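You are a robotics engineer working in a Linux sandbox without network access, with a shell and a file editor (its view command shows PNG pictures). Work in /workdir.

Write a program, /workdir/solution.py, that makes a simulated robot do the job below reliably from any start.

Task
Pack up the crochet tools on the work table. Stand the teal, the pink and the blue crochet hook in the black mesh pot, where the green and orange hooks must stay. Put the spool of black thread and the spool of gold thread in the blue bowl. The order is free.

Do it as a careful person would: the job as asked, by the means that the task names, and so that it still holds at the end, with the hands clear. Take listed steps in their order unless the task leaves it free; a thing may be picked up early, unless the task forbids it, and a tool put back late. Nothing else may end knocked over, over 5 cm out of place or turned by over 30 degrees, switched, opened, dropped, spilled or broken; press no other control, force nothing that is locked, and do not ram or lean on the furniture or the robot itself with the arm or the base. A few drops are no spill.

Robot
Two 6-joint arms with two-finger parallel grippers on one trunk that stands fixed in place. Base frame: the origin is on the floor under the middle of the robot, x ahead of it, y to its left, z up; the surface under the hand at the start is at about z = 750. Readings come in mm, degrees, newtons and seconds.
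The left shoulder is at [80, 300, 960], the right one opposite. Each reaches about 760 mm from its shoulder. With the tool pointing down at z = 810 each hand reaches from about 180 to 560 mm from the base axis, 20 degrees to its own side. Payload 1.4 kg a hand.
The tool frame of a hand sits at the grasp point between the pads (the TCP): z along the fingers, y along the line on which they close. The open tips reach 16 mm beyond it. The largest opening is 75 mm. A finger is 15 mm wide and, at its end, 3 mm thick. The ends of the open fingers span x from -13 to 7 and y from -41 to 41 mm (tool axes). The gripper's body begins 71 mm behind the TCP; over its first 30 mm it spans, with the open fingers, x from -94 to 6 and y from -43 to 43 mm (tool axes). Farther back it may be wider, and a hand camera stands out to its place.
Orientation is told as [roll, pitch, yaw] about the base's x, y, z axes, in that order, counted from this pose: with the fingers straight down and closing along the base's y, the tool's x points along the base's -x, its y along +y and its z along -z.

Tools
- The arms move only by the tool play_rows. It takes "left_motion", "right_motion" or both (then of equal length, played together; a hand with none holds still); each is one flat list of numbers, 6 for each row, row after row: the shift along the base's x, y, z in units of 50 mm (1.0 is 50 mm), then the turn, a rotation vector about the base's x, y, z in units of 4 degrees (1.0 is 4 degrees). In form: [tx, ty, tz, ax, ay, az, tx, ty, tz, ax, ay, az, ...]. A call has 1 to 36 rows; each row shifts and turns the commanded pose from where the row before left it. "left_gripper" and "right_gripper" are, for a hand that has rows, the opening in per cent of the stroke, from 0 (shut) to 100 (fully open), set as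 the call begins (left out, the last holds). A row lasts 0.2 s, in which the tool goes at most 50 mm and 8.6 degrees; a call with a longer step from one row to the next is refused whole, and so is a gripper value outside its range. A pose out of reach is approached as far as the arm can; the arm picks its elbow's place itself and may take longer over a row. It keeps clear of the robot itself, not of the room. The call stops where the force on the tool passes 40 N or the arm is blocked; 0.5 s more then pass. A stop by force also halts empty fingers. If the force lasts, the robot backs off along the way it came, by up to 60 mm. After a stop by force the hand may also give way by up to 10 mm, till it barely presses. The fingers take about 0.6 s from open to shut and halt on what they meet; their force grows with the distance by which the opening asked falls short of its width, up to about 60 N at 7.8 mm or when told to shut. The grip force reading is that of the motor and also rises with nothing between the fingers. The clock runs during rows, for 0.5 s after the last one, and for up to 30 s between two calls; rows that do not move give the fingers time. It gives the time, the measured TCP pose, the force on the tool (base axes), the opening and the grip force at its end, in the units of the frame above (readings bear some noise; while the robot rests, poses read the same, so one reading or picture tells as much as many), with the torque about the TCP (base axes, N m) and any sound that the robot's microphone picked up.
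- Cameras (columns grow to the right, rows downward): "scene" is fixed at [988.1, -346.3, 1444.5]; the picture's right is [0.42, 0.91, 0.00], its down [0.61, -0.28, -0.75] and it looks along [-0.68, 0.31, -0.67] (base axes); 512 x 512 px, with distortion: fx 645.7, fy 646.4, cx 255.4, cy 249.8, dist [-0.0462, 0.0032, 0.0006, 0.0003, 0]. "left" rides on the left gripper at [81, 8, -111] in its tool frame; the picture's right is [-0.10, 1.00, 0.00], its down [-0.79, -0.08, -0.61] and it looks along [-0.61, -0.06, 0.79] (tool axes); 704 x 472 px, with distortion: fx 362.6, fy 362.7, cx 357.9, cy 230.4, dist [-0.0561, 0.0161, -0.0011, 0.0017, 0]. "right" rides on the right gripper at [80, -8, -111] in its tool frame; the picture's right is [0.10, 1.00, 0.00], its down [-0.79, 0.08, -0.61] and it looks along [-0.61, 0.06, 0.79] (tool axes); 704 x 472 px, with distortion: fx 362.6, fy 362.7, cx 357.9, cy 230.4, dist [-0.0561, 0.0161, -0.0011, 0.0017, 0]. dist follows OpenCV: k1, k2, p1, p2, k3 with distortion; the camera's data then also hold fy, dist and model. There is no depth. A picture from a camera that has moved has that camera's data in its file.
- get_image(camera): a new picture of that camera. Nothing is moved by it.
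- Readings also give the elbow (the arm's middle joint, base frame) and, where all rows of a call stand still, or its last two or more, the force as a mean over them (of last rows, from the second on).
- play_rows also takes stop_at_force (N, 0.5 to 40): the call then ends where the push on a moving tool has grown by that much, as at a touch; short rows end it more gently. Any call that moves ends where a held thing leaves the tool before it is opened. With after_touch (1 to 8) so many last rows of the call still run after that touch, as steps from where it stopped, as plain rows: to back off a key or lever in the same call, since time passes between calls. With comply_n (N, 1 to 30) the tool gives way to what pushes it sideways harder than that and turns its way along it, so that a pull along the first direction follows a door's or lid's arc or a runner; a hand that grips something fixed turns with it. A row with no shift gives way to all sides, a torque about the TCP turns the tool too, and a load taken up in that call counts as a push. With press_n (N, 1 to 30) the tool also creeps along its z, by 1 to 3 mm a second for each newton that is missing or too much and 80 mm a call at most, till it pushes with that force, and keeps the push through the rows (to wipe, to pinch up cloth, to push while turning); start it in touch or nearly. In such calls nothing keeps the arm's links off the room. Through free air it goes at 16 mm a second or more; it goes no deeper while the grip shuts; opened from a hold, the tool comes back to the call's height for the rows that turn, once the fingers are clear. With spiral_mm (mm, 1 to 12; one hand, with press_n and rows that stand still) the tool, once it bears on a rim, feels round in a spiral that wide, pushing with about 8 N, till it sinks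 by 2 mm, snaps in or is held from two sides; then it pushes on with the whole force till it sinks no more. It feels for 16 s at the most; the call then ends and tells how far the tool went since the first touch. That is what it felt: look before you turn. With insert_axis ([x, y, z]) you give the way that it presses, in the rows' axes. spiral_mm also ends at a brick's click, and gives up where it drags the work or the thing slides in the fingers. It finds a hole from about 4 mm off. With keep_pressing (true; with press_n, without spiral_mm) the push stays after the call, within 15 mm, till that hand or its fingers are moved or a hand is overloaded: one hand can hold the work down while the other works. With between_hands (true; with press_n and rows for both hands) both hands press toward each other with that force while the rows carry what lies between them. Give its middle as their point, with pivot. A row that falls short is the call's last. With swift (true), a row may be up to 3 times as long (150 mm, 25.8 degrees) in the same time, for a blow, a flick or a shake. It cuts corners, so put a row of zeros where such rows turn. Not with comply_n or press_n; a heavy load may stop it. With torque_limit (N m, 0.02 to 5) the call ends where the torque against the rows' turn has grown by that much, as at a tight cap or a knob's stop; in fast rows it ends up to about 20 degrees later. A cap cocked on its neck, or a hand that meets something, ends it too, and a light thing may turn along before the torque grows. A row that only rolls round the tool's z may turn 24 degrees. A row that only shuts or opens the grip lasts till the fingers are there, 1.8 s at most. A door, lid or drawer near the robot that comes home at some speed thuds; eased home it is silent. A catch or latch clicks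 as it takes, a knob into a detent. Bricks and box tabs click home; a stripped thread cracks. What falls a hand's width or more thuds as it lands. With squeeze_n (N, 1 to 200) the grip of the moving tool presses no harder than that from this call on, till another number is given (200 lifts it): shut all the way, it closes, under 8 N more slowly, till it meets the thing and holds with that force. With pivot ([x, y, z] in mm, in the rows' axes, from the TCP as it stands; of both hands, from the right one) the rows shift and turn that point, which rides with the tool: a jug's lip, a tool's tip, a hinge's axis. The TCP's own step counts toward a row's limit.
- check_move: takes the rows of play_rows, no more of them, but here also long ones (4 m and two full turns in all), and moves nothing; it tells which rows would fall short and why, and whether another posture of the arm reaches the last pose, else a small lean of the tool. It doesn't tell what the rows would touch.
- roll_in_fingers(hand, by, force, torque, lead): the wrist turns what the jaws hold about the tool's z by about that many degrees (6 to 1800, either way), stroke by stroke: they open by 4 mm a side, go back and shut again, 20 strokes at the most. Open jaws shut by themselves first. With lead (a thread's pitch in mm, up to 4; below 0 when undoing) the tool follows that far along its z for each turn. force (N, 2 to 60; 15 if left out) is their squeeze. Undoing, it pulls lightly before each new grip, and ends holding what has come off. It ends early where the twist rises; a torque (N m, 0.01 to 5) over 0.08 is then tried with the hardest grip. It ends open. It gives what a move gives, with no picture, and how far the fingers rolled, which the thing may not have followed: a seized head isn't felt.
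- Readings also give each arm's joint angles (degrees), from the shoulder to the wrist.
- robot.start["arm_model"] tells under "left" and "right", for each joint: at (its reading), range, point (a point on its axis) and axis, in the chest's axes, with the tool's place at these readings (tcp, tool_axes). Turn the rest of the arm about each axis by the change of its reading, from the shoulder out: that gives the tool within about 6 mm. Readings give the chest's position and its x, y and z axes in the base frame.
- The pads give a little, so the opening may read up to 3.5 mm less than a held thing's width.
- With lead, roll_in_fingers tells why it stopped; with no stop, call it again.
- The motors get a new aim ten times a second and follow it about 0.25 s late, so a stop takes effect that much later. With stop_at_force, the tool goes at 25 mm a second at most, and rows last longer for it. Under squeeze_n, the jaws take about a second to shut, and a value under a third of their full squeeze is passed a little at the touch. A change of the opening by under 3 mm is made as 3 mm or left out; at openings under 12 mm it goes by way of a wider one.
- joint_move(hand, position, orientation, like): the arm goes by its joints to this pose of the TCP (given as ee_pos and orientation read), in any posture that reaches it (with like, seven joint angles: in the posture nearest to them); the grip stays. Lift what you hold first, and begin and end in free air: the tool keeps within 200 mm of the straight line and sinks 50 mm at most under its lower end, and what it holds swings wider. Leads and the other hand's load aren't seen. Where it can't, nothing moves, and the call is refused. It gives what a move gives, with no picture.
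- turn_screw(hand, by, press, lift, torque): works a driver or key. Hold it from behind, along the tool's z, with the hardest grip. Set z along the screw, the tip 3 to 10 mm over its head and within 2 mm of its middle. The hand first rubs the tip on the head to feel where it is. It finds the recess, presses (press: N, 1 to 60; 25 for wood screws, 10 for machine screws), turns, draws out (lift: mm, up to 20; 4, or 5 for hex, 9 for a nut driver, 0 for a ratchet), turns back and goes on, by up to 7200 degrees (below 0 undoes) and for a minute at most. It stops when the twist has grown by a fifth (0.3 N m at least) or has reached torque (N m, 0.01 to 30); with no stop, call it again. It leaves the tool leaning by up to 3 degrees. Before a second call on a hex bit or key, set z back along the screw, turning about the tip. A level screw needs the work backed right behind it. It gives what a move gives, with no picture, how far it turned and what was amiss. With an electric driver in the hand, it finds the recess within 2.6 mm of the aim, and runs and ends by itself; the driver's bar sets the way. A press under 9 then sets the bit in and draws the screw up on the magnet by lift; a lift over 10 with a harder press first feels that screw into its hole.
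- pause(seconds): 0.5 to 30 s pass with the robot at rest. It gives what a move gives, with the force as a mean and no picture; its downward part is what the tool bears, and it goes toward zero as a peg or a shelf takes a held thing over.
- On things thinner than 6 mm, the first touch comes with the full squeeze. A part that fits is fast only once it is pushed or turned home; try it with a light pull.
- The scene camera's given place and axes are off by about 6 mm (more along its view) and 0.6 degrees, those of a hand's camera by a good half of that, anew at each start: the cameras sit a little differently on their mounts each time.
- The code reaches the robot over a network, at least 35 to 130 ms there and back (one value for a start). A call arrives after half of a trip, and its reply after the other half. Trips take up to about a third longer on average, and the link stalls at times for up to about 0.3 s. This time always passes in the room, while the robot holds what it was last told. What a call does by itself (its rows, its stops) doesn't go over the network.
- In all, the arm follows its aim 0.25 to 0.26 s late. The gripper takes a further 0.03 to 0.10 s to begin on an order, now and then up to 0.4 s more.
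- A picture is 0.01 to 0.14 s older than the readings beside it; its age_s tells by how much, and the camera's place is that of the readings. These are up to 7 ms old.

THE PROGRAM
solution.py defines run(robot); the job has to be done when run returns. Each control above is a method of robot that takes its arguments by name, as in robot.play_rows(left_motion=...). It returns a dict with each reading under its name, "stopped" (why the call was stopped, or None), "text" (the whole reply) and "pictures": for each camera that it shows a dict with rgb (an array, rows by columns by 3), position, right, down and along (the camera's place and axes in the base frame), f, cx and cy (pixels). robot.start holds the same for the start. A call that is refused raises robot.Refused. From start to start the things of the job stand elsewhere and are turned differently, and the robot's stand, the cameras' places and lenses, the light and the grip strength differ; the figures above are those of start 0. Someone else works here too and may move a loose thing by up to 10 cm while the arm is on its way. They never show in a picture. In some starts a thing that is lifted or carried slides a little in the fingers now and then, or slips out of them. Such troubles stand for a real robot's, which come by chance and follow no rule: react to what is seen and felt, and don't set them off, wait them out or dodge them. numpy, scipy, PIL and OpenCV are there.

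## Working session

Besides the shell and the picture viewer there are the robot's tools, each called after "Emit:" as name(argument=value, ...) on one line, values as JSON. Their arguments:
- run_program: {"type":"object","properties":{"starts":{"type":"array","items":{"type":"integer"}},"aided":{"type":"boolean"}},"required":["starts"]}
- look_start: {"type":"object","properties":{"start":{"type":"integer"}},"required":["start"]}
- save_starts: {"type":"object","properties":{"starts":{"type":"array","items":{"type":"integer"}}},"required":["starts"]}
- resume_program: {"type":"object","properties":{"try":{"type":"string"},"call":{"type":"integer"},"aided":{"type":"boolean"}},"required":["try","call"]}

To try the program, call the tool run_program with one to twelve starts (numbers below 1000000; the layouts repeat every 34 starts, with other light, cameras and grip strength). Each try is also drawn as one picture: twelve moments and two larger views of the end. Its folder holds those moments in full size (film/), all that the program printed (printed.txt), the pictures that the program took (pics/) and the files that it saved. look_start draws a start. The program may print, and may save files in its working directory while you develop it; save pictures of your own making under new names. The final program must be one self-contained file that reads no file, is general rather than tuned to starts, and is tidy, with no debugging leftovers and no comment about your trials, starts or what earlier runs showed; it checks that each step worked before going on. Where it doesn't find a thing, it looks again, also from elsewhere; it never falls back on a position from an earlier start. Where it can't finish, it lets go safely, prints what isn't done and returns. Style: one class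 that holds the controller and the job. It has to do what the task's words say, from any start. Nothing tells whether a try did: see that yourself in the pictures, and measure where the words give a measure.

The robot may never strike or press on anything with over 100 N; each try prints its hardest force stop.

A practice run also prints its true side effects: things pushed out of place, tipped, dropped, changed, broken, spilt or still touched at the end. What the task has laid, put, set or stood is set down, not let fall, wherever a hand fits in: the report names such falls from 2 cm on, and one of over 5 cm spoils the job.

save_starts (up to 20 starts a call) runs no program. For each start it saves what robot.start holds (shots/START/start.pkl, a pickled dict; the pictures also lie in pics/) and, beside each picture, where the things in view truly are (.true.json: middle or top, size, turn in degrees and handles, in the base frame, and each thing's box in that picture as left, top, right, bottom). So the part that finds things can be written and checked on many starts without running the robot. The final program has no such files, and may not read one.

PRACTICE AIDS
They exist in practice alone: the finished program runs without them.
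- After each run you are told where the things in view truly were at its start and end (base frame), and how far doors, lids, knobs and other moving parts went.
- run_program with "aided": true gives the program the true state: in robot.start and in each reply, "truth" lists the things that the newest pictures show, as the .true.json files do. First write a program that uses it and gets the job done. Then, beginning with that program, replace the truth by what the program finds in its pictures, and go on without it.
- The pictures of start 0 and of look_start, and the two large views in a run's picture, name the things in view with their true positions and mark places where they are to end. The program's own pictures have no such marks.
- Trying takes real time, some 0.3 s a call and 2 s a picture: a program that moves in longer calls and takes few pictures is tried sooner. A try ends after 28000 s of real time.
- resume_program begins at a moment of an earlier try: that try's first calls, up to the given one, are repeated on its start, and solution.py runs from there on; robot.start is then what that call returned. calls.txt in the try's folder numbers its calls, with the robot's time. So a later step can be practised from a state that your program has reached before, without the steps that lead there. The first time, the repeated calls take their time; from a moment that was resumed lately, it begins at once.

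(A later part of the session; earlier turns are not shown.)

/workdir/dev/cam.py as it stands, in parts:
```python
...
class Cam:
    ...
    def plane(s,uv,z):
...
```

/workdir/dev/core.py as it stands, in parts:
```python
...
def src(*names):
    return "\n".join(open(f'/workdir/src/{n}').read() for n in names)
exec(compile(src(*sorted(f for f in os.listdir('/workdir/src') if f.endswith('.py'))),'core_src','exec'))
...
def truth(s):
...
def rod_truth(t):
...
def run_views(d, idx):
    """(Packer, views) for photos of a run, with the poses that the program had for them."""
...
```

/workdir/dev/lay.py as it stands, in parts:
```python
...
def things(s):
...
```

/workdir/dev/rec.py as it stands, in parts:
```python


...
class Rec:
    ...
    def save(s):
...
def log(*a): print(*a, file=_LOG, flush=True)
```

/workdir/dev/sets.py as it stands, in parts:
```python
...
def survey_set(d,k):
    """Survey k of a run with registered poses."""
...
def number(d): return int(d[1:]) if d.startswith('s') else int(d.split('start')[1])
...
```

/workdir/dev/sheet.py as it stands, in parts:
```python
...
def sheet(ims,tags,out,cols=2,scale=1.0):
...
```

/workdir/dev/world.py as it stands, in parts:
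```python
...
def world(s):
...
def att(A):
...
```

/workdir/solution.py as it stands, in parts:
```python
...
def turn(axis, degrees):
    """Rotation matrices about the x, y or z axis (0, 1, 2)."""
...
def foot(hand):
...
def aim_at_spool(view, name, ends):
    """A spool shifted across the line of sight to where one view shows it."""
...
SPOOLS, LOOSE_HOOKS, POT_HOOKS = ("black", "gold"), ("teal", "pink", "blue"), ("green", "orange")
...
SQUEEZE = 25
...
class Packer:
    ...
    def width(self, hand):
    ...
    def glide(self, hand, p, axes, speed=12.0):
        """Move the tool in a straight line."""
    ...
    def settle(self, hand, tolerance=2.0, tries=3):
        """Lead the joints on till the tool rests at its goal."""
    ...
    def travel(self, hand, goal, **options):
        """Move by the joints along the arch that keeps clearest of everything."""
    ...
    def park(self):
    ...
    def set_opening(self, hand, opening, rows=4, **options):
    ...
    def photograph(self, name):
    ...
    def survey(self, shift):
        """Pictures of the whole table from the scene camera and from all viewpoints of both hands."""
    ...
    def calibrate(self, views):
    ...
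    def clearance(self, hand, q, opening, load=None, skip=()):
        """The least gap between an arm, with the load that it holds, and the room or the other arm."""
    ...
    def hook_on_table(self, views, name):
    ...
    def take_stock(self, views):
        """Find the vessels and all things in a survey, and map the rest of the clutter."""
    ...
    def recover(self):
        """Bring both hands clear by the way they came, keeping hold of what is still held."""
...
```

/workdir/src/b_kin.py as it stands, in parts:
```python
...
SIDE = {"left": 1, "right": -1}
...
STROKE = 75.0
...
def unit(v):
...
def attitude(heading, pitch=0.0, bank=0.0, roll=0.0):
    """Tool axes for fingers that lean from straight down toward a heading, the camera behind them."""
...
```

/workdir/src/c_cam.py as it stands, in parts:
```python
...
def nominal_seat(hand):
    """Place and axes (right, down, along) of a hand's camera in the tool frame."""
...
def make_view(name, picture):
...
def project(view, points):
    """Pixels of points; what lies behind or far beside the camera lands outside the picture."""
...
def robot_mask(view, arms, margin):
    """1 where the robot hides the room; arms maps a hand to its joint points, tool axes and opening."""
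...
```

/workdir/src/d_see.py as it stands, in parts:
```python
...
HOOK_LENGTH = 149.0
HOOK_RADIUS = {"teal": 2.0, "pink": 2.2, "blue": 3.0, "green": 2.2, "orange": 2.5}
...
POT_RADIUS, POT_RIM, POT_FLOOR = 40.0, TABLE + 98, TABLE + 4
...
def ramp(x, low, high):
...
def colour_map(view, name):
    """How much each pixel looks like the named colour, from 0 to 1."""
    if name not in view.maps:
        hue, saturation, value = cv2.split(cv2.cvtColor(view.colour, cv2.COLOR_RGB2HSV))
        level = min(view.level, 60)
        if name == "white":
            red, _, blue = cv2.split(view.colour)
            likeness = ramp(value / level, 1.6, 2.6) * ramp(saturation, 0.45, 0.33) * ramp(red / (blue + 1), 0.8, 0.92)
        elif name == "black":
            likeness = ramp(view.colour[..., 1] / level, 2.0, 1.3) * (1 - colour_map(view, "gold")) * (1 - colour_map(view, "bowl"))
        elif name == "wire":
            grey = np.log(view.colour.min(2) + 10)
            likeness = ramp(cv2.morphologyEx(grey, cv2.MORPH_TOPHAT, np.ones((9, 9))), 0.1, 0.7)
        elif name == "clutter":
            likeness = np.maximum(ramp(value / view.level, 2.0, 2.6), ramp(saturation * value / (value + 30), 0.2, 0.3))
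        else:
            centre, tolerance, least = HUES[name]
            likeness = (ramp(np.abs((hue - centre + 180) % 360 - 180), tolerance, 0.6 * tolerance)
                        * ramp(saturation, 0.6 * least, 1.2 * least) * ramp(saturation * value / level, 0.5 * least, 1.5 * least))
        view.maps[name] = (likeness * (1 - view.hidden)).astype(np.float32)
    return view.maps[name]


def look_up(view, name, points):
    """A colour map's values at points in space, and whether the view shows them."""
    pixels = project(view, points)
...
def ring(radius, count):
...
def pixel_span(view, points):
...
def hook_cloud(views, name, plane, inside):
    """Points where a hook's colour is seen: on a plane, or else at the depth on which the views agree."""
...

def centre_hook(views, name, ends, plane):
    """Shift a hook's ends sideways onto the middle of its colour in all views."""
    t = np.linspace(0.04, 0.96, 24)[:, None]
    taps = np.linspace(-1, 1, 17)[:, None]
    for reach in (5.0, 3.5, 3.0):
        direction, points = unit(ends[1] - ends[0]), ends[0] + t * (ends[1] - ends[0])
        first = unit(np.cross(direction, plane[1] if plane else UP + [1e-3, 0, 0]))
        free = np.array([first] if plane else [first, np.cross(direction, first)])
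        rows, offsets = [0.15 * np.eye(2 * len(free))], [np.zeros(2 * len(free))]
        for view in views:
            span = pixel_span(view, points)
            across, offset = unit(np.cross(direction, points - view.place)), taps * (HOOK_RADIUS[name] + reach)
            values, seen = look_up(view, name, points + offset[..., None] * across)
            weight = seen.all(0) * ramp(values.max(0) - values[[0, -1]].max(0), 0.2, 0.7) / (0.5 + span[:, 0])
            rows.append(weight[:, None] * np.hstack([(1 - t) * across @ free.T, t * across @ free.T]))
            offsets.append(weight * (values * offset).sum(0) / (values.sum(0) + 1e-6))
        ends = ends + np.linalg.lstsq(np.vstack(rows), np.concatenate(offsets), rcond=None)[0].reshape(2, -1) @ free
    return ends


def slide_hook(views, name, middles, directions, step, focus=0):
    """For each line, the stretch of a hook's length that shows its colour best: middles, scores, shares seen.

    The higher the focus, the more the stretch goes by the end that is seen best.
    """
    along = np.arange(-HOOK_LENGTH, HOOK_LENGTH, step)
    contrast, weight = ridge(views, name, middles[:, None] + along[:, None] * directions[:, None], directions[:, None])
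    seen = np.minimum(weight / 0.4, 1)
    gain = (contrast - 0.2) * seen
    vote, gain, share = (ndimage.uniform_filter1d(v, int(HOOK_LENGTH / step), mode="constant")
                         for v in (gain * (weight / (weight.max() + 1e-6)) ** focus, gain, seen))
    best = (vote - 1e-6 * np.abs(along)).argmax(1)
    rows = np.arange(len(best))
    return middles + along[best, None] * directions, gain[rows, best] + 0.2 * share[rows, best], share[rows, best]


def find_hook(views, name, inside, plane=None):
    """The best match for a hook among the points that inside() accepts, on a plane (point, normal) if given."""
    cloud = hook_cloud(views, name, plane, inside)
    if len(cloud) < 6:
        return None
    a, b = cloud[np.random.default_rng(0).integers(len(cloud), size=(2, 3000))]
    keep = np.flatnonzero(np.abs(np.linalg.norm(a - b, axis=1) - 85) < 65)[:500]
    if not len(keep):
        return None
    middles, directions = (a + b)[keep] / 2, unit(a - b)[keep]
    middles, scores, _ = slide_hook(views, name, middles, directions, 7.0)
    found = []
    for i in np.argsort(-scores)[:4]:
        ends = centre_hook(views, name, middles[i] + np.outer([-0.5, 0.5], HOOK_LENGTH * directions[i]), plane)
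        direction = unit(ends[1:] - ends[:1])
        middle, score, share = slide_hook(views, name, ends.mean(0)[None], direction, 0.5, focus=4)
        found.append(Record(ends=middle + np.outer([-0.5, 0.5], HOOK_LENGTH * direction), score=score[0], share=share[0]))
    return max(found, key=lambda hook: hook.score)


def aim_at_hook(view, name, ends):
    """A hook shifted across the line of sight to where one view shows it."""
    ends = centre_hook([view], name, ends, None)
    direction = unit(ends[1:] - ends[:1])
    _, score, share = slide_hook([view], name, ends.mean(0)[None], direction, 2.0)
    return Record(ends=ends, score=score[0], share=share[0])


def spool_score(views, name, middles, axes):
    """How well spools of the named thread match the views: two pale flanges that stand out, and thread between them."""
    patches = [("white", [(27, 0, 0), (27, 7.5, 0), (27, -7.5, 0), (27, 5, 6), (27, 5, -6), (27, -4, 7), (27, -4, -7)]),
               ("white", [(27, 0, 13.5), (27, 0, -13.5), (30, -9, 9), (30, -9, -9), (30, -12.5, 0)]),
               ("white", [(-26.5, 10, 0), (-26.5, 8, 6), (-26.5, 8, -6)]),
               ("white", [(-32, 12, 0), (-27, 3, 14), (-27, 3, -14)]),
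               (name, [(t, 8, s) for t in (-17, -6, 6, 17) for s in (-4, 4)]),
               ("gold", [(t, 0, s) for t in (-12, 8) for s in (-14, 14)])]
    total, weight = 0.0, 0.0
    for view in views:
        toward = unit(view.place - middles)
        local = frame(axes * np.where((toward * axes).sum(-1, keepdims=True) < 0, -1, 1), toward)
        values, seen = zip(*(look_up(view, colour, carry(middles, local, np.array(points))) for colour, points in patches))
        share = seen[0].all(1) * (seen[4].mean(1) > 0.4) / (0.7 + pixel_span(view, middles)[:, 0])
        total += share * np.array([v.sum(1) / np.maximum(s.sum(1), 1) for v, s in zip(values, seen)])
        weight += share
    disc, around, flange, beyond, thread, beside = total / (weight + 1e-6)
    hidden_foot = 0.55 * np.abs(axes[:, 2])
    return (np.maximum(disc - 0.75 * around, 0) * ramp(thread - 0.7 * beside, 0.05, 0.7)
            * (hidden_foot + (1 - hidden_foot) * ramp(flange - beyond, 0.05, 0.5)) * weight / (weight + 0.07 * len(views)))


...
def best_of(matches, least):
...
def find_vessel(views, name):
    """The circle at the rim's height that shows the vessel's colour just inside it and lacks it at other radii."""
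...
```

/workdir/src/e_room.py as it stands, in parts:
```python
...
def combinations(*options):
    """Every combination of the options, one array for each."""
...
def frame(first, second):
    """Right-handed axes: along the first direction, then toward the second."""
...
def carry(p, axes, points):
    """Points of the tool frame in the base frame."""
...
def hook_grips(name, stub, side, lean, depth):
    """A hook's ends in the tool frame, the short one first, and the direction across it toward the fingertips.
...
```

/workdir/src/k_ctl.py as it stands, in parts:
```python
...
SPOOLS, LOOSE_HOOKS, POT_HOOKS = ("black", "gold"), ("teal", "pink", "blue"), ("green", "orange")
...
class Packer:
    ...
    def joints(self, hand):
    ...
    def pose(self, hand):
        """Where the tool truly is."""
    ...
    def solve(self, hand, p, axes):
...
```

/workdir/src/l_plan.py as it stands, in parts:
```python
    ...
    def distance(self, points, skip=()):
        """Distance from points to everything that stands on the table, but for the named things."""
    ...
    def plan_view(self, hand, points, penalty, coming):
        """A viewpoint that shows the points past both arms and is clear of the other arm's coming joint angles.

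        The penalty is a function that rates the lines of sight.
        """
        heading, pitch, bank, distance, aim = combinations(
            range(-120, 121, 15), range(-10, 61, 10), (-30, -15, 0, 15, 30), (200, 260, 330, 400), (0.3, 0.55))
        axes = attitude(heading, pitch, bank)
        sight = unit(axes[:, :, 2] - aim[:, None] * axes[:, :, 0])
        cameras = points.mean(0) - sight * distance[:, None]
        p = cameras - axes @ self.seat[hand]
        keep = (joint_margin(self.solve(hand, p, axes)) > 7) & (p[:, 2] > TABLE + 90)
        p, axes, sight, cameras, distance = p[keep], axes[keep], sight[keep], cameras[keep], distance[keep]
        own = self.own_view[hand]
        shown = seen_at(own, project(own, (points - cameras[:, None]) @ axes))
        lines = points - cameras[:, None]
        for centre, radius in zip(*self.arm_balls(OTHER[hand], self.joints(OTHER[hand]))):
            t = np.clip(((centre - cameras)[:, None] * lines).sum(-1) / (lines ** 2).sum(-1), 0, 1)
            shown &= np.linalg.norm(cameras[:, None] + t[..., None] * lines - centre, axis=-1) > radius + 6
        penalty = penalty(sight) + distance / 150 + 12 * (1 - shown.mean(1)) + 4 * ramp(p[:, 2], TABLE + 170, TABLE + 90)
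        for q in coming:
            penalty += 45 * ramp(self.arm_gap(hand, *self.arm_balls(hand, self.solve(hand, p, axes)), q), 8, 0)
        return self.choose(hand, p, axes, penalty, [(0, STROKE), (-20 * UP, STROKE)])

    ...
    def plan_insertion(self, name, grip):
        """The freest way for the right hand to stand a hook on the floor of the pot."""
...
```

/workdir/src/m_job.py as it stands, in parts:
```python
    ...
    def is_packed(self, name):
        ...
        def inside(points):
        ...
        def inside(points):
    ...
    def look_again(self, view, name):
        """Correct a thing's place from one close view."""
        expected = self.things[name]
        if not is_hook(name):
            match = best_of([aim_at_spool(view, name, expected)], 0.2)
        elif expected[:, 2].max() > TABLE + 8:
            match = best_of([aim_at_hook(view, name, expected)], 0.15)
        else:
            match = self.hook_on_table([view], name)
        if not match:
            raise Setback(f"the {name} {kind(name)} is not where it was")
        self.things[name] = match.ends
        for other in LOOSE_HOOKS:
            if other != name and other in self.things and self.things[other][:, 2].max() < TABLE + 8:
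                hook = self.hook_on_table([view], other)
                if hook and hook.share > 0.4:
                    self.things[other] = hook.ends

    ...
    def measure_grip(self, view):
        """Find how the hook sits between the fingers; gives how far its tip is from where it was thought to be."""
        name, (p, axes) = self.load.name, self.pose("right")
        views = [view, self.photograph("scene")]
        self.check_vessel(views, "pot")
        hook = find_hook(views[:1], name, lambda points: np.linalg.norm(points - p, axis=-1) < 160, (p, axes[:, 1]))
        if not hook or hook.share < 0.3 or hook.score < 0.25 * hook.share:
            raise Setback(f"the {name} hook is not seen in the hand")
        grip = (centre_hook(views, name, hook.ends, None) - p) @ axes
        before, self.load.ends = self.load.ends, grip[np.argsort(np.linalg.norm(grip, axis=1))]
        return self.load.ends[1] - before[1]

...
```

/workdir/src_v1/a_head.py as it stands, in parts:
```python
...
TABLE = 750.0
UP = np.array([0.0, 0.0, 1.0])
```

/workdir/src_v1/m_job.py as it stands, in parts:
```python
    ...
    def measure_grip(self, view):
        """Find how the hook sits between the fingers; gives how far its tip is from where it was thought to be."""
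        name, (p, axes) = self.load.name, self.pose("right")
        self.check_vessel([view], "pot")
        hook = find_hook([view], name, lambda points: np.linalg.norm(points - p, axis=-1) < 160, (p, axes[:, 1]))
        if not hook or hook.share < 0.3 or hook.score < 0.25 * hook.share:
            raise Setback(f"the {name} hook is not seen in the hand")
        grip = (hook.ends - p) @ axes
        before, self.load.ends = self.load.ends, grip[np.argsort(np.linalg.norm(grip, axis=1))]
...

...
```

```bash
cd /workdir/dev; cat > t15.py <<'EOF'
from world import *
def own_views(m):
    m.own_view={}
    for hand in SIDE:
        view=make_view(hand,m.robot.start['pictures'][hand])
        own = Record(name=hand, rgb=view.rgb, lens=view.lens, dist=view.dist, place=m.seat[hand], axes=nominal_seat(hand)[1])
        own.hidden = robot_mask(own, {hand: (np.zeros((5, 3)), np.eye(3), STROKE)}, 10)
        own.hidden[:14], own.place = 1, np.zeros(3); m.own_view[hand]=own
SC=np.array([988,-346,1444.])
for s in map(int,sys.argv[1:]):
  m=world(s); own_views(m); parked={h:m.joints(h) for h in SIDE}; Q=dict(parked); m.joints=lambda h:Q[h]
  for style in [(-1,23),(-1,30),(-1,0),(1,0),(1,12)]:
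    Q.update(parked); m.reading=dict(m.reading,right_gripper_width=3)
    grip=hook_grips('teal',np.array(15.),*np.array(style,float),0)[0]; plan=m.plan_insertion('teal',grip)
    if not plan: print(s,style,None); continue
    Q['right']=m.solve('right',plan.p+135*plan.up,plan.axes); p,axes=m.pose('right'); ends,normal=carry(p,axes,grip),axes[:,1]
    points = np.vstack([np.linspace(ends[0] * 0.7 + ends[1] * 0.3, ends[1] - 15 * plan.up, 6), m.pot + ring(POT_RADIUS, 4)])
    coming = [m.solve("right", plan.p + offset, plan.axes) for offset in (65 * plan.up, 0, plan.retreat)]
    t=time.time(); v=m.plan_view('left',points,lambda sight: 8 * (1 - np.abs(sight @ normal)) ** 2 + 10 * np.maximum(sight[:, 2] + 0.45, 0),coming)
    o=f"{s} {style} c{plan.cost:.1f} {att(plan.axes)} scene.n {abs(unit(p-SC)@normal):.2f} | "
    if v: c=v.p+v.axes@m.seat['left']; d=points.mean(0)-c; o+=f"view c{v.cost:.1f} cam {c} d {np.linalg.norm(d):.0f} n {abs(unit(d)@normal):.2f} el {unit(c-m.pot)[2]:.2f} {att(v.axes)} {time.time()-t:.1f}s"
    print(o)
EOF
python t15.py 2 5
```

```text
2 (-1, 23) c2.0 hd 74 pit 62 yt 3 scene.n 0.74 | view c2.6 cam [ 328.1 -123.9 1057.5] d 330 n 0.85 el 0.56 hd -31 pit 48 yt -30 0.1s
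2 (-1, 30) c1.9 hd 73 pit 55 yt 3 scene.n 0.74 | view c2.6 cam [ 328.1 -123.9 1057.5] d 330 n 0.85 el 0.56 hd -31 pit 48 yt -30 0.1s
2 (-1, 0) c9.2 hd -60 pit 82 yt -8 scene.n 0.62 | 
2 (1, 0) c1.3 hd 44 pit 82 yt -8 scene.n 0.76 | view c3.0 cam [ 515.5   72.3 1055.8] d 330 n 0.70 el 0.56 hd -59 pit 48 yt 30 0.1s
2 (1, 12) c1.2 hd -27 pit 72 yt 10 scene.n 0.32 | view c3.8 cam [ 524.    97.9 1089.1] d 400 n 0.66 el 0.59 hd -59 pit 48 yt 30 0.1s
5 (-1, 23) c4.0 hd -56 pit 60 yt -9 scene.n 0.64 | 
5 (-1, 30) c3.4 hd -54 pit 53 yt -9 scene.n 0.64 | 
5 (-1, 0) None
5 (1, 0) c1.3 hd 44 pit 82 yt -8 scene.n 0.69 | view c3.5 cam [ 463.5   41.  1089.1] d 400 n 0.78 el 0.54 hd -44 pit 48 yt 30 0.1s
5 (1, 12) c1.2 hd -27 pit 72 yt 10 scene.n 0.38 | view c5.4 cam [ 512.3   47.9 1035.9] d 400 n 0.56 el 0.47 hd -52 pit 56 yt 30 0.0s
```

```bash
cd /workdir; python - <<'EOF'
def sub(path, old, new, count=1):
    s=open(path).read()
    assert old in s, (path, old[:60])
    open(path,'w').write(s.replace(old,new,count))
P='src/l_plan.py'
sub(P,'''        heading, pitch, bank, distance, aim = combinations(
            range(-120, 121, 15), range(-10, 61, 10), (-30, -15, 0, 15, 30), (200, 260, 330, 400), (0.3, 0.55))
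        axes = attitude(heading, pitch, bank)
        sight = unit(axes[:, :, 2] - aim[:, None] * axes[:, :, 0])
''','''        heading, pitch, bank, distance, aim = combinations(
            range(-120, 121, 15), range(-10, 71, 10), range(-45, 46, 15), (200, 260, 330, 400, 480, 560),
            [(-x, y, 1) for x in (0.3, 0.55, 0.85) for y in (0, -0.45, 0.45)])
        axes = attitude(heading, pitch, bank)
        sight = unit(np.einsum("nij,nj->ni", axes, aim))
''')
sub(P,"p, axes, sight, cameras, distance = p[keep], axes[keep], sight[keep], cameras[keep], distance[keep]","p, axes, sight, cameras, distance, aim = (values[keep] for values in (p, axes, sight, cameras, distance, aim))")
sub(P,"penalty = penalty(sight) + distance / 150 + 12 * (1 - shown.mean(1)) + 4 * ramp(p[:, 2], TABLE + 170, TABLE + 90)",
"""penalty = (penalty(sight) + distance / 150 + np.abs(aim[:, 1]) + 12 * (1 - shown.mean(1))
                   + 4 * ramp(p[:, 2], TABLE + 170, TABLE + 90))""")
EOF
cd dev; python t15.py 2 5 0
```

```text
2 (-1, 23) c2.0 hd 74 pit 62 yt 3 scene.n 0.74 | view c2.4 cam [ 324.2 -130.3 1054.2] d 330 n 0.86 el 0.56 hd -48 pit 48 yt -45 1.2s
2 (-1, 30) c1.9 hd 73 pit 55 yt 3 scene.n 0.74 | view c2.4 cam [ 324.2 -130.3 1054.2] d 330 n 0.86 el 0.56 hd -48 pit 48 yt -45 1.2s
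2 (-1, 0) c9.2 hd -60 pit 82 yt -8 scene.n 0.62 | view c5.8 cam [ 662.   215.3 1066.8] d 480 n 0.61 el 0.45 hd -57 pit 48 yt 45 1.2s
2 (1, 0) c1.3 hd 44 pit 82 yt -8 scene.n 0.76 | view c2.7 cam [ 366.   -43.5 1058.9] d 330 n 0.78 el 0.56 hd -51 pit 52 yt -45 1.2s
2 (1, 12) c1.2 hd -27 pit 72 yt 10 scene.n 0.32 | view c3.2 cam [ 611.4  112.6 1092.8] d 400 n 0.80 el 0.59 hd -69 pit 52 yt 45 1.0s
5 (-1, 23) c4.0 hd -56 pit 60 yt -9 scene.n 0.64 | view c7.0 cam [ 649.4  175.3 1051.2] d 480 n 0.50 el 0.41 hd -61 pit 76 yt 45 0.7s
5 (-1, 30) c3.4 hd -54 pit 53 yt -9 scene.n 0.64 | view c6.5 cam [ 185.7  -88.8 1145.1] d 560 n 0.48 el 0.50 hd -24 pit 36 yt -30 0.7s
5 (-1, 0) None
5 (1, 0) c1.3 hd 44 pit 82 yt -8 scene.n 0.69 | view c3.1 cam [ 462.1   37.6 1092.8] d 400 n 0.78 el 0.55 hd -39 pit 52 yt 45 0.8s
5 (1, 12) c1.2 hd -27 pit 72 yt 10 scene.n 0.38 | view c4.2 cam [ 620.4   76.7 1054.2] d 400 n 0.76 el 0.51 hd -65 pit 57 yt 45 0.6s
0 (-1, 23) c1.8 hd 73 pit 56 yt 3 scene.n 0.77 | view c2.4 cam [ 276.5 -169.4 1052.5] d 330 n 0.86 el 0.55 hd -48 pit 48 yt -45 1.3s
0 (-1, 30) c1.7 hd 73 pit 49 yt 3 scene.n 0.77 | view c2.4 cam [ 276.5 -169.4 1052.5] d 330 n 0.86 el 0.55 hd -48 pit 48 yt -45 1.2s
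0 (-1, 0) c11.8 hd 74 pit 75 yt 7 scene.n 0.82 | view c2.5 cam [ 270.9 -165.9 1050.3] d 330 n 0.82 el 0.54 hd -48 pit 48 yt -45 1.3s
0 (1, 0) c1.3 hd 44 pit 82 yt -8 scene.n 0.73 | view c2.6 cam [ 365.6  -36.8 1058.9] d 330 n 0.79 el 0.56 hd -66 pit 52 yt -45 1.2s
0 (1, 12) c1.2 hd -27 pit 72 yt 10 scene.n 0.42 | view c3.0 cam [ 561.4   62.6 1092.8] d 400 n 0.80 el 0.59 hd -69 pit 52 yt 45 1.0s
```

```bash
cd /workdir; cat > dev/ed.py <<'EOF'
def sub(path, old, new, count=1):
    path='/workdir/src/'+path if '/' not in path else path
    s=open(path).read()
    assert old in s, (path, old[:70])
    open(path,'w').write(s.replace(old,new,count))
def between(path, a, b, new):
    path='/workdir/src/'+path if '/' not in path else path
    s=open(path).read(); i=s.index(a); j=s.index(b,i) if b else len(s)
    open(path,'w').write(s[:i]+new+s[j:])
B,C,D,E,K,P,J='b_kin.py c_cam.py d_see.py e_room.py k_ctl.py l_plan.py m_job.py'.split()
EOF
cd dev; python - <<'EOF'
from ed import *
between(D,'def centre_hook','def slide_hook','''def centre_hook(views, name, ends, plane, slack):
    """Shift a hook's ends sideways onto the middle of its colour in all views, within about slack of a plane if given."""
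    t = np.linspace(0.04, 0.96, 24)[:, None]
    taps = np.linspace(-1, 1, 17)[:, None]
    for reach in (5.0, 3.5, 3.0):
        direction, points = unit(ends[1] - ends[0]), ends[0] + t * (ends[1] - ends[0])
        free = frame(direction, [0.01, 0, 1])[:, 1:].T
        rows, offsets = [0.15 * np.eye(4)], [np.zeros(4)]
        if plane:
            rows.append(np.kron(np.eye(2), free @ plane[1]) * 1.5 / slack)
            offsets.append((plane[0] - ends) @ plane[1] * 1.5 / slack)
        for view in views:
            span = pixel_span(view, points)
            across, offset = unit(np.cross(direction, points - view.place)), taps * (HOOK_RADIUS[name] + reach)
            values, seen = look_up(view, name, points + offset[..., None] * across)
            weight = seen.all(0) * ramp(values.max(0) - values[[0, -1]].max(0), 0.2, 0.7) / (0.5 + span[:, 0])
            rows.append(weight[:, None] * np.hstack([(1 - t) * across @ free.T, t * across @ free.T]))
            offsets.append(weight * (values * offset).sum(0) / (values.sum(0) + 1e-6))
        ends = ends + np.linalg.lstsq(np.vstack(rows), np.concatenate(offsets), rcond=None)[0].reshape(2, -1) @ free
    return ends


''')
between(D,'def find_hook','def spool_score','''def fit_hook(views, name, ends, plane=None, slack=0.05):
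    """The match for a hook that is nearest to the given ends."""
    ends = centre_hook(views, name, ends, plane, slack)
    direction = unit(ends[1:] - ends[:1])
    middle, score, share = slide_hook(views, name, ends.mean(0)[None], direction, 0.5, focus=4)
    return Record(ends=middle + np.outer([-0.5, 0.5], HOOK_LENGTH * direction), score=score[0], share=share[0])


def find_hook(views, name, inside, plane=None, slack=0.05):
    """The best match for a hook among the points that inside() accepts, on a plane (point, normal) if given."""
    cloud = hook_cloud(views, name, plane, inside)
    if len(cloud) < 6:
        return None
    a, b = cloud[np.random.default_rng(0).integers(len(cloud), size=(2, 3000))]
    keep = np.flatnonzero(np.abs(np.linalg.norm(a - b, axis=1) - 85) < 65)[:500]
    if not len(keep):
        return None
    middles, directions = (a + b)[keep] / 2, unit(a - b)[keep]
    middles, scores, _ = slide_hook(views, name, middles, directions, 7.0)
    lines = [middles[i] + np.outer([-0.5, 0.5], HOOK_LENGTH * directions[i]) for i in np.argsort(-scores)[:4]]
    return best_of([fit_hook(views, name, ends, plane, slack) for ends in lines], 0)


''')
sub(J,"aim_at_hook(view, name, expected)","fit_hook([view], name, expected)")
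sub(J,"hook = find_hook(views[:1], name, lambda points: np.linalg.norm(points - p, axis=-1) < 160, (p, axes[:, 1]))","hook = find_hook(views, name, lambda points: np.linalg.norm(points - p, axis=-1) < 160, (p, axes[:, 1]), 2.5)")
sub(J,"grip = (centre_hook(views, name, hook.ends, None) - p) @ axes","grip = (hook.ends - p) @ axes")
sub('/workdir/dev/trace.py',"aim_at_hook ","")
EOF
grep -h -E "measure_grip|find_hook|fit_rim" ../runs/013_start6/log.txt | sed -n 1,40p | cut -c1-200;  grep -B6 -h "pink hook is not where" ../runs/013_start[23]/log.txt | cut -c1-200
```

```text
 fit_rim bowl [556.5,-123.5,796.] [1.,0.,0.,1.,0.,0.] -> <centre=[557.9,-122.,796.] score=0.74>
 fit_rim pot [661.5,-270.5,848.] [1.,0.,0.,1.,0.,0.] -> <centre=[662.5,-271.6,848.] score=0.74>
  find_hook teal -> None
  find_hook pink -> <ends=[1217.5,102.9,752.2,1071.3,74.3,752.2] score=0.00 share=0.50>
  find_hook blue -> None
 fit_rim bowl [557.9,-122.,796.] [0.3,-0.7,-0.3,-0.7,0.9,0.] -> <centre=[556.,-124.1,796.5] score=0.39>
 fit_rim bowl [557.9,-122.,796.] [-0.4,-0.9,-0.7,0.5,0.6,0.] -> <centre=[558.3,-122.7,796.3] score=0.80>
  fit_rim bowl [557.9,-122.,796.] [0.4,-0.9,-0.7,-0.5,0.6,0.] -> <centre=[557.9,-123.7,797.] score=0.83>
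  fit_rim bowl [557.9,-122.,796.] [-0.4,-0.9,-0.7,0.5,0.6,0.] -> <centre=[556.6,-122.7,796.9] score=0.87>
  find_hook teal -> <ends=[560.8,-5.4,752.,563.6,143.6,752.] score=0.64 share=0.68>
  find_hook pink -> <ends=[971.2,69.6,752.2,823.5,50.3,752.2] score=0.11 share=0.72>
  find_hook blue -> <ends=[533.1,138.6,753.,542.4,-10.1,753.] score=0.45 share=0.48>
 fit_rim bowl [557.9,-122.,796.] [0.5,0.1,0.,-1.,0.9,-0.] -> <centre=[557.5,-122.8,795.3] score=0.68>
 fit_rim bowl [557.9,-122.,796.] [-0.4,-0.9,-0.7,0.5,0.6,0.] -> <centre=[556.9,-122.8,796.8] score=0.86>
  fit_rim bowl [557.9,-122.,796.] [0.8,0.3,0.2,-1.,0.6,-0.] -> <centre=[558.1,-122.,796.2] score=0.83>
  fit_rim bowl [557.9,-122.,796.] [-0.4,-0.9,-0.7,0.5,0.6,0.] -> <centre=[556.5,-122.7,796.9] score=0.86>
  find_hook teal -> <ends=[565.6,143.,752.,565.7,-6.,752.] score=0.99 share=1.00>
  find_hook pink -> <ends=[462.7,-36.3,752.2,466.4,112.6,752.2] score=0.59 share=0.60>
  find_hook blue -> <ends=[534.7,137.4,753.,548.1,-11.,753.] score=0.98 share=1.00>
  find_hook teal -> <ends=[466.4,-57.5,752.,466.6,-206.5,752.] score=0.60 share=0.61>
  find_hook pink -> None
  find_hook blue -> <ends=[812.7,-169.5,753.,665.2,-148.9,753.] score=0.00 share=0.00>
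 fit_rim pot [662.5,-271.6,848.] [0.2,-0.9,-0.4,-0.4,0.9,0.] -> <centre=[663.7,-270.7,847.4] score=0.78>
 fit_rim pot [662.5,-271.6,848.] [-0.2,-1.,-0.7,0.2,0.6,0.] -> <centre=[663.7,-271.,847.3] score=0.75>
 find_hook teal -> <ends=[691.6,-282.3,894.6,704.6,-311.1,1040.2] score=0.38 share=0.74>
 measure_grip  -> [-5.5,3.2,-4.6]
 fit_rim pot [662.5,-271.6,848.] [0.2,-0.9,-0.4,-0.4,0.9,0.] -> <centre=[664.3,-270.5,847.4] score=0.74>
 fit_rim pot [662.5,-271.6,848.] [-0.2,-1.,-0.7,0.2,0.6,0.] -> <centre=[663.7,-270.9,847.2] score=0.67>
 find_hook teal -> <ends=[687.8,-271.8,837.2,701.2,-300.7,982.7] score=0.54 share=0.70>
 measure_grip  -> [-5.9,-0.5,-1.5]
  fit_rim pot [662.5,-271.6,848.] [0.8,-0.2,-0.2,-1.,0.5,0.] -> <centre=[661.6,-272.9,847.6] score=0.88>
  fit_rim pot [662.5,-271.6,848.] [0.2,-0.9,-0.3,-0.5,0.9,0.] -> <centre=[662.8,-271.3,847.6] score=0.29>
  fit_rim pot [662.5,-271.6,848.] [-0.2,-1.,-0.7,0.2,0.6,0.] -> <centre=[663.6,-271.,847.3] score=0.71>
  find_hook teal -> <ends=[682.,-245.,756.3,652.2,-324.9,878.4] score=0.79 share=1.00>
  find_hook green -> <ends=[659.5,-219.6,875.3,671.7,-305.2,753.9] score=0.71 share=1.00>
  find_hook orange -> <ends=[650.,-221.7,875.7,657.2,-306.1,753.2] score=0.71 share=1.00>
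  find_hook pink -> <ends=[464.1,111.5,752.2,460.6,-37.4,752.2] score=0.54 share=1.00>
  find_hook blue -> <ends=[544.,-10.7,753.,534.8,138.,753.] score=0.66 share=0.70>
 fit_rim pot [662.5,-271.6,848.] [0.1,-1.,-0.3,-0.2,0.9,0.] -> <centre=[665.,-270.8,846.8] score=0.28>
 fit_rim pot [662.5,-271.6,848.] [-0.2,-1.,-0.7,0.2,0.6,0.] -> <centre=[663.7,-271.,847.3] score=0.70>
 plan_hook_pick right pink -> <right p[433.6,119.2,767.4] hd95 pit30 yt0 c6.6 opening=13.00 style=[-1.,30.,3.5]>
 [137] approach pink <right p[433.6,119.2,767.4] hd95 pit30 yt0 c6.6 opening=13.00 style=[-1.,30.,3.5]>
  [138] travel right -> at[435.1,118.4,841.1] err[1.5,-0.7,3.8] rot0.4 w74.5 g0 F[-4.9,-5.3,0.3]
  [139] settle right 3.00 2 -> at[434.1,120.6,837.] err[0.5,1.4,-0.4] rot0.3 w74.5 g0 F[0.4,-1.6,0.]
  [140] photo #35 right
  find_hook pink -> <ends=[433.7,118.4,752.2,420.8,266.9,752.2] score=0.44 share=1.00>
!!! [140] approach: the pink hook is not where it was
--
 insertion_styles pink -> .
 plan_hook_pick right pink -> <right p[391.5,3.3,767.4] hd89 pit30 yt0 c4.5 opening=28.00 style=[-1.,30.,3.5]>
 [161] approach pink <right p[391.5,3.3,767.4] hd89 pit30 yt0 c4.5 opening=28.00 style=[-1.,30.,3.5]>
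  [162] travel right -> at[390.3,2.2,837.3] err[-1.1,-1.,-0.1] rot0.1 w75.1 g0 F[-3.9,-1.9,1.1]
  [163] photo #50 right
  find_hook pink -> <ends=[387.9,-49.5,752.2,393.5,99.4,752.2] score=0.36 share=0.83>
!!! [163] approach: the pink hook is not where it was
```

```bash
cd /workdir/dev; cat > t16.py <<'EOF'
from core import *
from sheet import sheet
ims=[];tags=[]
for d,i in [('013_start2',35),('013_start3',50)]:
    m,(v,)=run_views(d,[i]); u=project(v,m.things['pink']).mean(0).astype(int); c=colour_map(v,'pink')
    sl=np.s_[0:260,max(u[0]-110,0):u[0]+110]
    ims+=[v.rgb[sl],np.dstack([c*255]*3).astype(np.uint8)[sl]]; tags+=[d,'map']
sheet(ims,tags,'o.png',4,1.5)
EOF
python t16.py
```

```text
(no output)
```

View /workdir/dev/o.png

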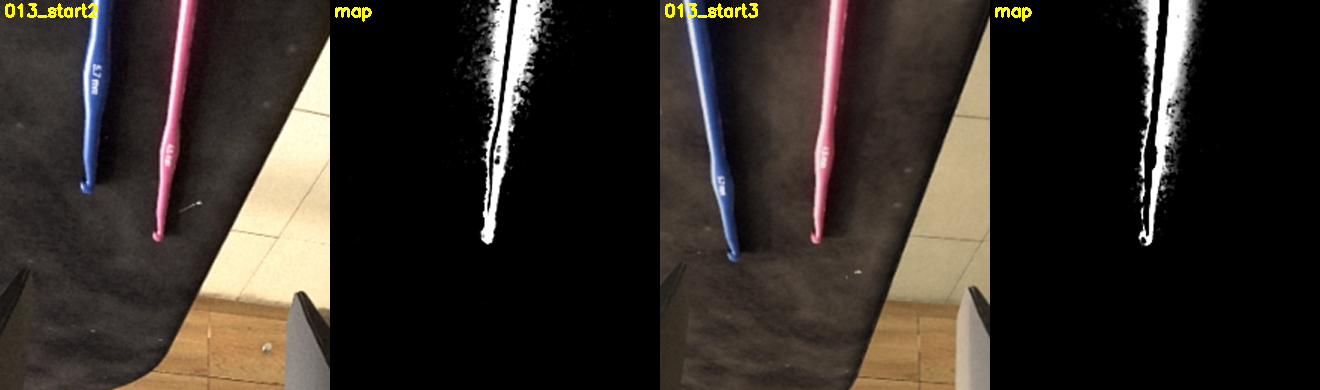

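```bash
cd /workdir/dev; cat > t17.py <<'EOF'
from sets import *
for d,i in [('013_start2',35),('013_start3',50)]:
    m,(v,)=run_views(d,[i]); print(d,*[f"{n} {h.score:.2f}/{h.share:.2f}" for n in LOOSE_HOOKS if (h:=find_hook([v],n,m.over_table,(UP*752.5,UP)))])
def err(e,t):
    r=rod_truth(t); return min(np.linalg.norm((e-e.mean(0))-(r-r.mean(0)),axis=1).max(),np.linalg.norm((e-e.mean(0))[::-1]-(r-r.mean(0)),axis=1).max())
for d,k in [('s0',0),('s12',0),('s25',0),('013_start2',0),('013_start5',0),('011_start16',3),('011_start3',3),('011_start7',3),('013_start3',2),('013_start2',5)]:
    m,views=survey_set(d,k); m.pot=find_vessel(views,'pot').centre; T=truth(number(d)); off=(m.pot-T['pot']['centre'])*[1,1,0]; o=f'{d} {k}'
    for n in HOOK_RADIUS:
        a=find_hook(views,n,m.around_pot); b=n in LOOSE_HOOKS and find_hook(views,n,m.over_table,(UP*(TABLE+HOOK_RADIUS[n]),UP)); o+=f' | {n}'
        for tag,h in (('pot',a),('tab',b)):
            if h and h.score>0.05:
                m.things={n:h.ends}; e=np.linalg.norm(h.ends.mean(0)-off-T[n]['centre']); o+=f" {tag}{'*' if m.is_packed(n) else ''} {h.score:.2f}"+(f' e{e:.1f}' if e<40 else '')
    print(o,flush=True)
EOF
python t17.py > a.txt; python - <<'EOF'
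from ed import *
sub(D,'''ramp(saturation * value / level, 0.5 * least, 1.5 * least))
''','''ramp(saturation * value / level, 0.5 * least, 1.5 * least))
        if name in HOOK_RADIUS:
            # Leave out the faint glow that a hook casts on the cloth, and fill in the highlight along its middle.
            chroma = likeness * saturation * value
            likeness *= ramp(chroma / (cv2.dilate(chroma, np.ones((21, 21))) + 1e-3), 0.15, 0.4)
            likeness = cv2.morphologyEx(likeness, cv2.MORPH_CLOSE, np.ones((7, 7)))
''')
EOF
python t17.py > b.txt; cat a.txt; echo; cat b.txt
```

```text
013_start2 pink 0.44/1.00 blue 0.48/0.58
013_start3 pink 0.36/0.83 blue 0.88/0.94
s0 0 | teal tab 0.91 e3.4 | pink tab 0.89 e1.5 | blue tab 0.89 e0.5 | green pot* 0.65 e1.1 | orange pot* 0.84 e1.0
s12 0 | teal tab 0.84 e1.0 | pink tab 0.72 e1.4 | blue tab 0.84 e0.8 | green pot* 0.70 e1.3 | orange pot* 0.87 e2.5
s25 0 | teal tab 0.90 e1.3 | pink tab 0.57 e2.7 | blue tab 0.82 e1.0 | green pot* 0.64 e1.2 | orange pot* 0.85 e1.6
013_start2 0 | teal tab 0.82 e1.9 | pink tab 0.52 e1.5 | blue tab 0.83 e2.4 | green pot* 0.56 e1.0 | orange pot* 0.86 e2.3
013_start5 0 | teal tab 0.87 e2.0 | pink tab 0.62 e0.5 | blue tab 0.88 e1.9 | green pot* 0.55 e1.6 | orange pot* 0.89 e1.6
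011_start16 3 | teal pot* 0.75 tab 0.26 | pink tab 0.58 | blue tab 0.88 e3.2 | green pot* 0.52 e1.5 | orange pot* 0.66 e3.7
011_start3 3 | teal | pink tab 0.38 e0.9 | blue tab 0.76 e1.8 | green pot* 0.61 e0.8 | orange pot* 0.70 e2.1
011_start7 3 | teal pot* 0.80 tab 0.26 | pink pot* 0.56 tab 0.15 | blue tab 0.86 | green pot 0.23 e32.1 | orange pot* 0.83 e1.2
013_start3 2 | teal pot* 0.73 tab 0.49 | pink tab 0.58 e1.3 | blue tab 0.90 e1.9 | green pot* 0.46 e0.4 | orange pot* 0.67 e4.5
013_start2 5 | teal pot* 0.57 tab 0.09 | pink | blue pot* 0.65 tab 0.18 | green pot* 0.40 e2.8 | orange pot* 0.48 e7.3

013_start2 pink 0.75/0.82 blue 0.55/0.58
013_start3 pink 0.66/0.82 blue 0.88/0.94
s0 0 | teal tab 0.89 e3.0 | pink tab 0.98 e0.8 | blue tab 0.94 e0.7 | green pot* 0.62 e1.0 | orange pot* 0.82 e0.7
s12 0 | teal tab 0.83 e0.5 | pink tab 0.97 e0.5 | blue tab 0.84 e0.2 | green pot* 0.68 e1.2 | orange pot* 0.85 e1.8
s25 0 | teal tab 0.89 e1.7 | pink tab 0.93 e1.6 | blue tab 0.87 e1.1 | green pot* 0.62 e1.7 | orange pot* 0.83 e0.8
013_start2 0 | teal tab 0.78 e1.6 | pink tab 0.88 e2.5 | blue tab 0.82 e2.1 | green pot* 0.55 e0.9 | orange pot* 0.85 e1.5
013_start5 0 | teal tab 0.84 e1.3 | pink tab 0.90 e1.1 | blue tab 0.87 e1.8 | green pot* 0.53 e1.6 | orange pot* 0.89 e1.5
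011_start16 3 | teal pot* 0.72 tab 0.26 | pink tab 0.91 | blue tab 0.89 e3.1 | green pot* 0.50 e1.5 | orange pot* 0.64 e3.6
011_start3 3 | teal | pink tab 0.77 e1.4 | blue tab 0.75 e1.5 | green pot* 0.59 e0.8 | orange pot* 0.70 e1.6
011_start7 3 | teal pot* 0.79 tab 0.26 | pink pot* 0.57 tab 0.19 | blue tab 0.83 | green pot 0.23 e31.0 | orange pot* 0.82 e1.3
013_start3 2 | teal pot* 0.69 tab 0.48 | pink tab 0.90 e1.5 | blue tab 0.88 e1.5 | green pot* 0.44 e0.6 | orange pot* 0.64 e4.5
013_start2 5 | teal pot* 0.53 tab 0.09 | pink tab 0.10 | blue pot* 0.62 tab 0.18 | green pot* 0.39 e2.2 | orange pot* 0.46 e7.5
```

```bash
cd /workdir/dev; python - <<'EOF'
from ed import *
between(J,'        found = best_of([find_hook(views, name, self.around_pot)], 0.1','    def take_stock','''        found = best_of([find_hook(views, name, self.around_pot)], 0.1 if packed or name in POT_HOOKS else 0.3)
        if name in LOOSE_HOOKS and not (packed and best_of([found], 0.3)):
            found = best_of([found, best_of([self.hook_on_table(views, name)], 0.5 if packed else 0.3)], 0)
            if not best_of([found], 0.1 if packed else 0.55):
                found = best_of([found, find_hook(views, name, self.over_table)], 0.25)
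        return found

''')
EOF
cat > e6.py <<'EOF'
def run(robot):
    r = Rec(robot); m = Packer(r)
    views = m.survey((0,0,0)); m.calibrate(views); m.take_stock(views)
    h='left'; name='black'
    def truth():
        T=[t for t in r.truth if t['name']=='thread spool']
        t=min(T,key=lambda t:np.linalg.norm(np.array(t['centre'])-m.things[name].mean(0))); return np.array(t['centre']),t.get('tilt')
    m.photograph('scene'); off=(m.things[name].mean(0)-truth()[0])*[1,1,0]; log('off',off, r.truth[0].keys())
    for depth,roll in [(5,0),(2,0),(5,25),(2,-35),(0,0),(-2,0),(-4,0),(-6,0),(-8,0)]:
        try:
            m.photograph('scene'); c,tilt=truth(); top=c+off+28*UP; log('depth',depth,'roll',roll,'spool',c,tilt)
            if c[2]<772: break
            m.things[name]=np.array([top-56*UP,top])
            b=np.degrees(np.arctan2(*(top-foot(h))[1::-1])); axes=attitude(b,66,0,roll); fw=turn(2,b)[:,0]
            corner=axes@[0,0,16.]
            p=top-UP*(4+10*abs(np.sin(np.radians(roll))))+fw*depth-corner
            m.set_opening(h,60); m.travel(h,m.solve(h,p+35*UP,axes)); m.settle(h,2.0,2)
            v=m.photograph(h); a=aim_at_spool(v,name,m.things[name]); shift=(a.ends-m.things[name])[0]; log('  look',shift,a.score,'q',m.joints(h),'room',m.clearance(h,m.solve(h,p,axes),46,skip=[name]))
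            p=p+shift-fw*(shift@fw)
            m.set_opening(h,40); m.glide(h,p+12*UP,axes); m.settle(h,1.0,3); m.glide(h,p,axes,6.0); m.settle(h,1.0,3)
            e=m.pose(h)[0]-p; log('  err fw',round(e@fw,1),'z',round(e[2],1)); m.photograph(h)
            m.set_opening(h,0,7,squeeze_n=SQUEEZE); w=m.width(h); m.photograph(h); m.photograph('scene'); log('  closed',w,truth())
            m.glide(h,p+40*UP-40*fw,axes); m.photograph('scene'); log('  lifted',m.width(h),truth())
            m.glide(h,p+10*UP,axes); m.settle(h,1.0,2); m.glide(h,p,axes,6.0); m.settle(h,1.0,2); log('  back',m.width(h))
            m.set_opening(h,40,5); m.glide(h,p+35*UP,axes)
        except Setback as e:
            log('setback', e); m.recover()
    m.park(); r.save()
EOF
cd ..; cat src/*.py dev/rec.py dev/e6.py | sed 's/^import pickle as _pickle.*/&\n_L=open("log.txt","w")\ndef log(*a): print(*a,file=_L,flush=True)/' > solution.py; cat > dev/exp.sh <<'EOF'
cd /workdir; cat src/*.py dev/rec.py dev/$1 | sed 's/^import pickle as _pickle.*/&\n_L=open("log.txt","w")\ndef log(*a): print(*a,file=_L,flush=True)/' > solution.py
EOF
grep -n "def log" solution.py
```

```text
1672:def log(*a): print(*a,file=_L,flush=True)
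1689:def log(*a): print(*a, file=_LOG, flush=True)
```

Emit:
run_program(starts=[6], aided=true)

```text
start 6: the program ran to its end; ended at 234 s after 147 calls; force stops 0; side effects: none; picture: runs/014_start6/film.png
truly, at the start (base frame, mm): crochet hook middle [570.0, 74.0, 752.0], turned 90.0 degrees; hook pot middle [670.0, -270.0, 799.0], turned 0.0 degrees; crochet hook middle [468.0, 41.0, 752.0], turned 88.0 degrees; crochet hook middle [545.0, 68.0, 753.0], turned 95.0 degrees; thread spool middle [740.0, 30.0, 778.0], turned -18.0 degrees; sorting bowl middle [564.0, -119.0, 773.0], turned -4.0 degrees; thread spool middle [593.0, 33.0, 778.0], turned 114.0 degrees; crochet hook middle [661.0, -260.0, 817.0], turned 95.0 degrees; crochet hook middle [677.0, -259.0, 817.0], turned 96.0 degrees; banded yarn skein middle [712.0, -145.0, 774.0]; yarn end middle [742.0, -262.0, 751.0]; fringed eye patch middle [746.0, 229.0, 752.0], its own corners [[631.0, 176.0, 752.0], [828.0, 124.0, 752.0], [865.0, 266.0, 752.0], [673.0, 341.0, 752.0]], 100% lying open; wool needle middle [615.0, -10.0, 751.0], turned 158.0 degrees; yarn skein middle [703.0, -41.0, 770.0]; part-used yarn skein middle [786.0, -178.0, 769.0]
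truly, at the end (base frame, mm): crochet hook middle [575.0, 72.0, 752.0], turned 90.0 degrees; hook pot middle [670.0, -270.0, 799.0], turned 0.0 degrees; crochet hook middle [468.0, 41.0, 752.0], turned 88.0 degrees; crochet hook middle [548.0, 66.0, 753.0], turned 95.0 degrees; thread spool middle [784.0, 22.0, 760.0], turned 70.0 degrees; sorting bowl middle [564.0, -119.0, 773.0], turned -4.0 degrees; thread spool middle [593.0, 30.0, 778.0], turned 114.0 degrees; crochet hook middle [661.0, -260.0, 817.0], turned 95.0 degrees; crochet hook middle [677.0, -259.0, 817.0], turned 96.0 degrees
```

```bash
cd /workdir; cut -c1-220 runs/014_start6/log.txt; echo 'cd /workdir; cat src/*.py dev/rec.py dev/$1 > solution.py' > dev/exp.sh
```

```text
off [-5.7 -3.8  0. ] dict_keys(['name', 'centre', 'size', 'yaw', 'tilt', 'foot_top_z'])
depth 5 roll 0 spool [740.  30. 778.] 0
  look [-1.1 -1.  -2. ] 0.4864696857338531 q [22.3 70.1 48.2 -7.6 91.4  2.8] room 12.842601776123047
  err fw 0.6 z -0.5
  closed 18.8 (array([740.,  29., 778.]), 1)
  lifted 18.8 (array([699.,  45., 806.]), 1)
  back 18.8
depth 2 roll 0 spool [740.  30. 778.] 0
  look [-0.5  0.1 -2. ] 0.48112203337536896 q [22.3 69.  50.7 -8.9 91.3  2.6] room 12.598223686218262
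  err fw 0.4 z -0.7
  closed 18.8 (array([741.,  30., 778.]), 1)
  lifted 18.8 (array([702.,  46., 805.]), 1)
  back 19.0
depth 5 roll 25 spool [739.  30. 778.] 0
  look [-1.3 -0.7 -2. ] 0.5104167618872241 q [ 24.3  70.1  49.8  -9.4  93.  -21.8] room 5.176760673522949
  err fw -1.7 z -2.8
  closed 19.0 (array([739.,  28., 779.]), 11)
  lifted 18.8 (array([699.,  47., 801.]), 12)
  back 18.8
depth 2 roll -35 spool [747.  37. 778.] 0
  look [-0.7 -0.4 -2.3] 0.5034799953765945 q [19.1 70.9 49.4 -9.6 89.  36.6] room -2.1796326977795175
  err fw 10.6 z 33.4
  closed 0.0 (array([747.,  37., 778.]), 0)
  lifted 0.0 (array([784.,  22., 760.]), 90)
  back 0.0
depth 0 roll 0 spool [784.  22. 760.] 90
```

```bash
cd /workdir; sed -i 's/for depth,roll in .*/for depth,roll in [(0,0),(-2,0),(-4,0),(-5.5,0),(-7,0),(-8.5,0)]:/' dev/e6.py; sh dev/exp.sh e6.py
```

```text
(no output)
```

Emit:
run_program(starts=[6], aided=true)

```text
start 6: the program ran to its end; ended at 157 s after 89 calls; force stops 0; side effects: none; picture: runs/015_start6/film.png
truly, at the start (base frame, mm): crochet hook middle [570.0, 74.0, 752.0], turned 90.0 degrees; hook pot middle [670.0, -270.0, 799.0], turned 0.0 degrees; crochet hook middle [468.0, 41.0, 752.0], turned 88.0 degrees; crochet hook middle [545.0, 68.0, 753.0], turned 95.0 degrees; thread spool middle [740.0, 30.0, 778.0], turned -18.0 degrees; sorting bowl middle [564.0, -119.0, 773.0], turned -4.0 degrees; thread spool middle [593.0, 33.0, 778.0], turned 114.0 degrees; crochet hook middle [661.0, -260.0, 817.0], turned 95.0 degrees; crochet hook middle [677.0, -259.0, 817.0], turned 96.0 degrees; banded yarn skein middle [712.0, -145.0, 774.0]; yarn end middle [742.0, -262.0, 751.0]; fringed eye patch middle [746.0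, 229.0, 752.0], its own corners [[631.0, 176.0, 752.0], [828.0, 124.0, 752.0], [865.0, 266.0, 752.0], [673.0, 341.0, 752.0]], 100% lying open; wool needle middle [615.0, -10.0, 751.0], turned 158.0 degrees; yarn skein middle [703.0, -41.0, 770.0]; part-used yarn skein middle [786.0, -178.0, 769.0]
truly, at the end (base frame, mm): crochet hook middle [570.0, 74.0, 752.0], turned 90.0 degrees; hook pot middle [670.0, -270.0, 799.0], turned 0.0 degrees; crochet hook middle [468.0, 41.0, 752.0], turned 88.0 degrees; crochet hook middle [545.0, 68.0, 753.0], turned 95.0 degrees; thread spool middle [783.0, 18.0, 760.0], turned -105.0 degrees; sorting bowl middle [564.0, -119.0, 773.0], turned -4.0 degrees; thread spool middle [593.0, 33.0, 778.0], turned 114.0 degrees; crochet hook middle [661.0, -260.0, 817.0], turned 95.0 degrees; crochet hook middle [677.0, -259.0, 817.0], turned 96.0 degrees
```

```bash
cd /workdir; cut -c1-120 runs/015_start6/log.txt
```

```text
off [-6.1 -3.8 -0. ] dict_keys(['name', 'centre', 'size', 'yaw', 'tilt', 'foot_top_z'])
depth 0 roll 0 spool [740.  30. 778.] 0
  look [-1.1 -0.9 -2.2] 0.47586300118066716 q [22.4 68.1 51.7 -8.7 91.6  2.4] room 12.501214027404785
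  err fw -0.7 z 0.1
  closed 18.8 (array([740.,  29., 778.]), 1)
  lifted 18.8 (array([701.,  44., 804.]), 1)
  back 18.8
depth -2 roll 0 spool [743.  28. 778.] 0
  look [-0.   1.2 -2. ] 0.4644561610727119 q [22.4 68.6 51.  -8.8 91.2  2.6] room 12.057954788208008
  err fw -0.3 z -2.3
  closed 0.0 (array([783.,  18., 760.]), 90)
  lifted 0.0 (array([783.,  18., 760.]), 90)
  back 0.0
depth -4 roll 0 spool [783.  18. 760.] 90
```

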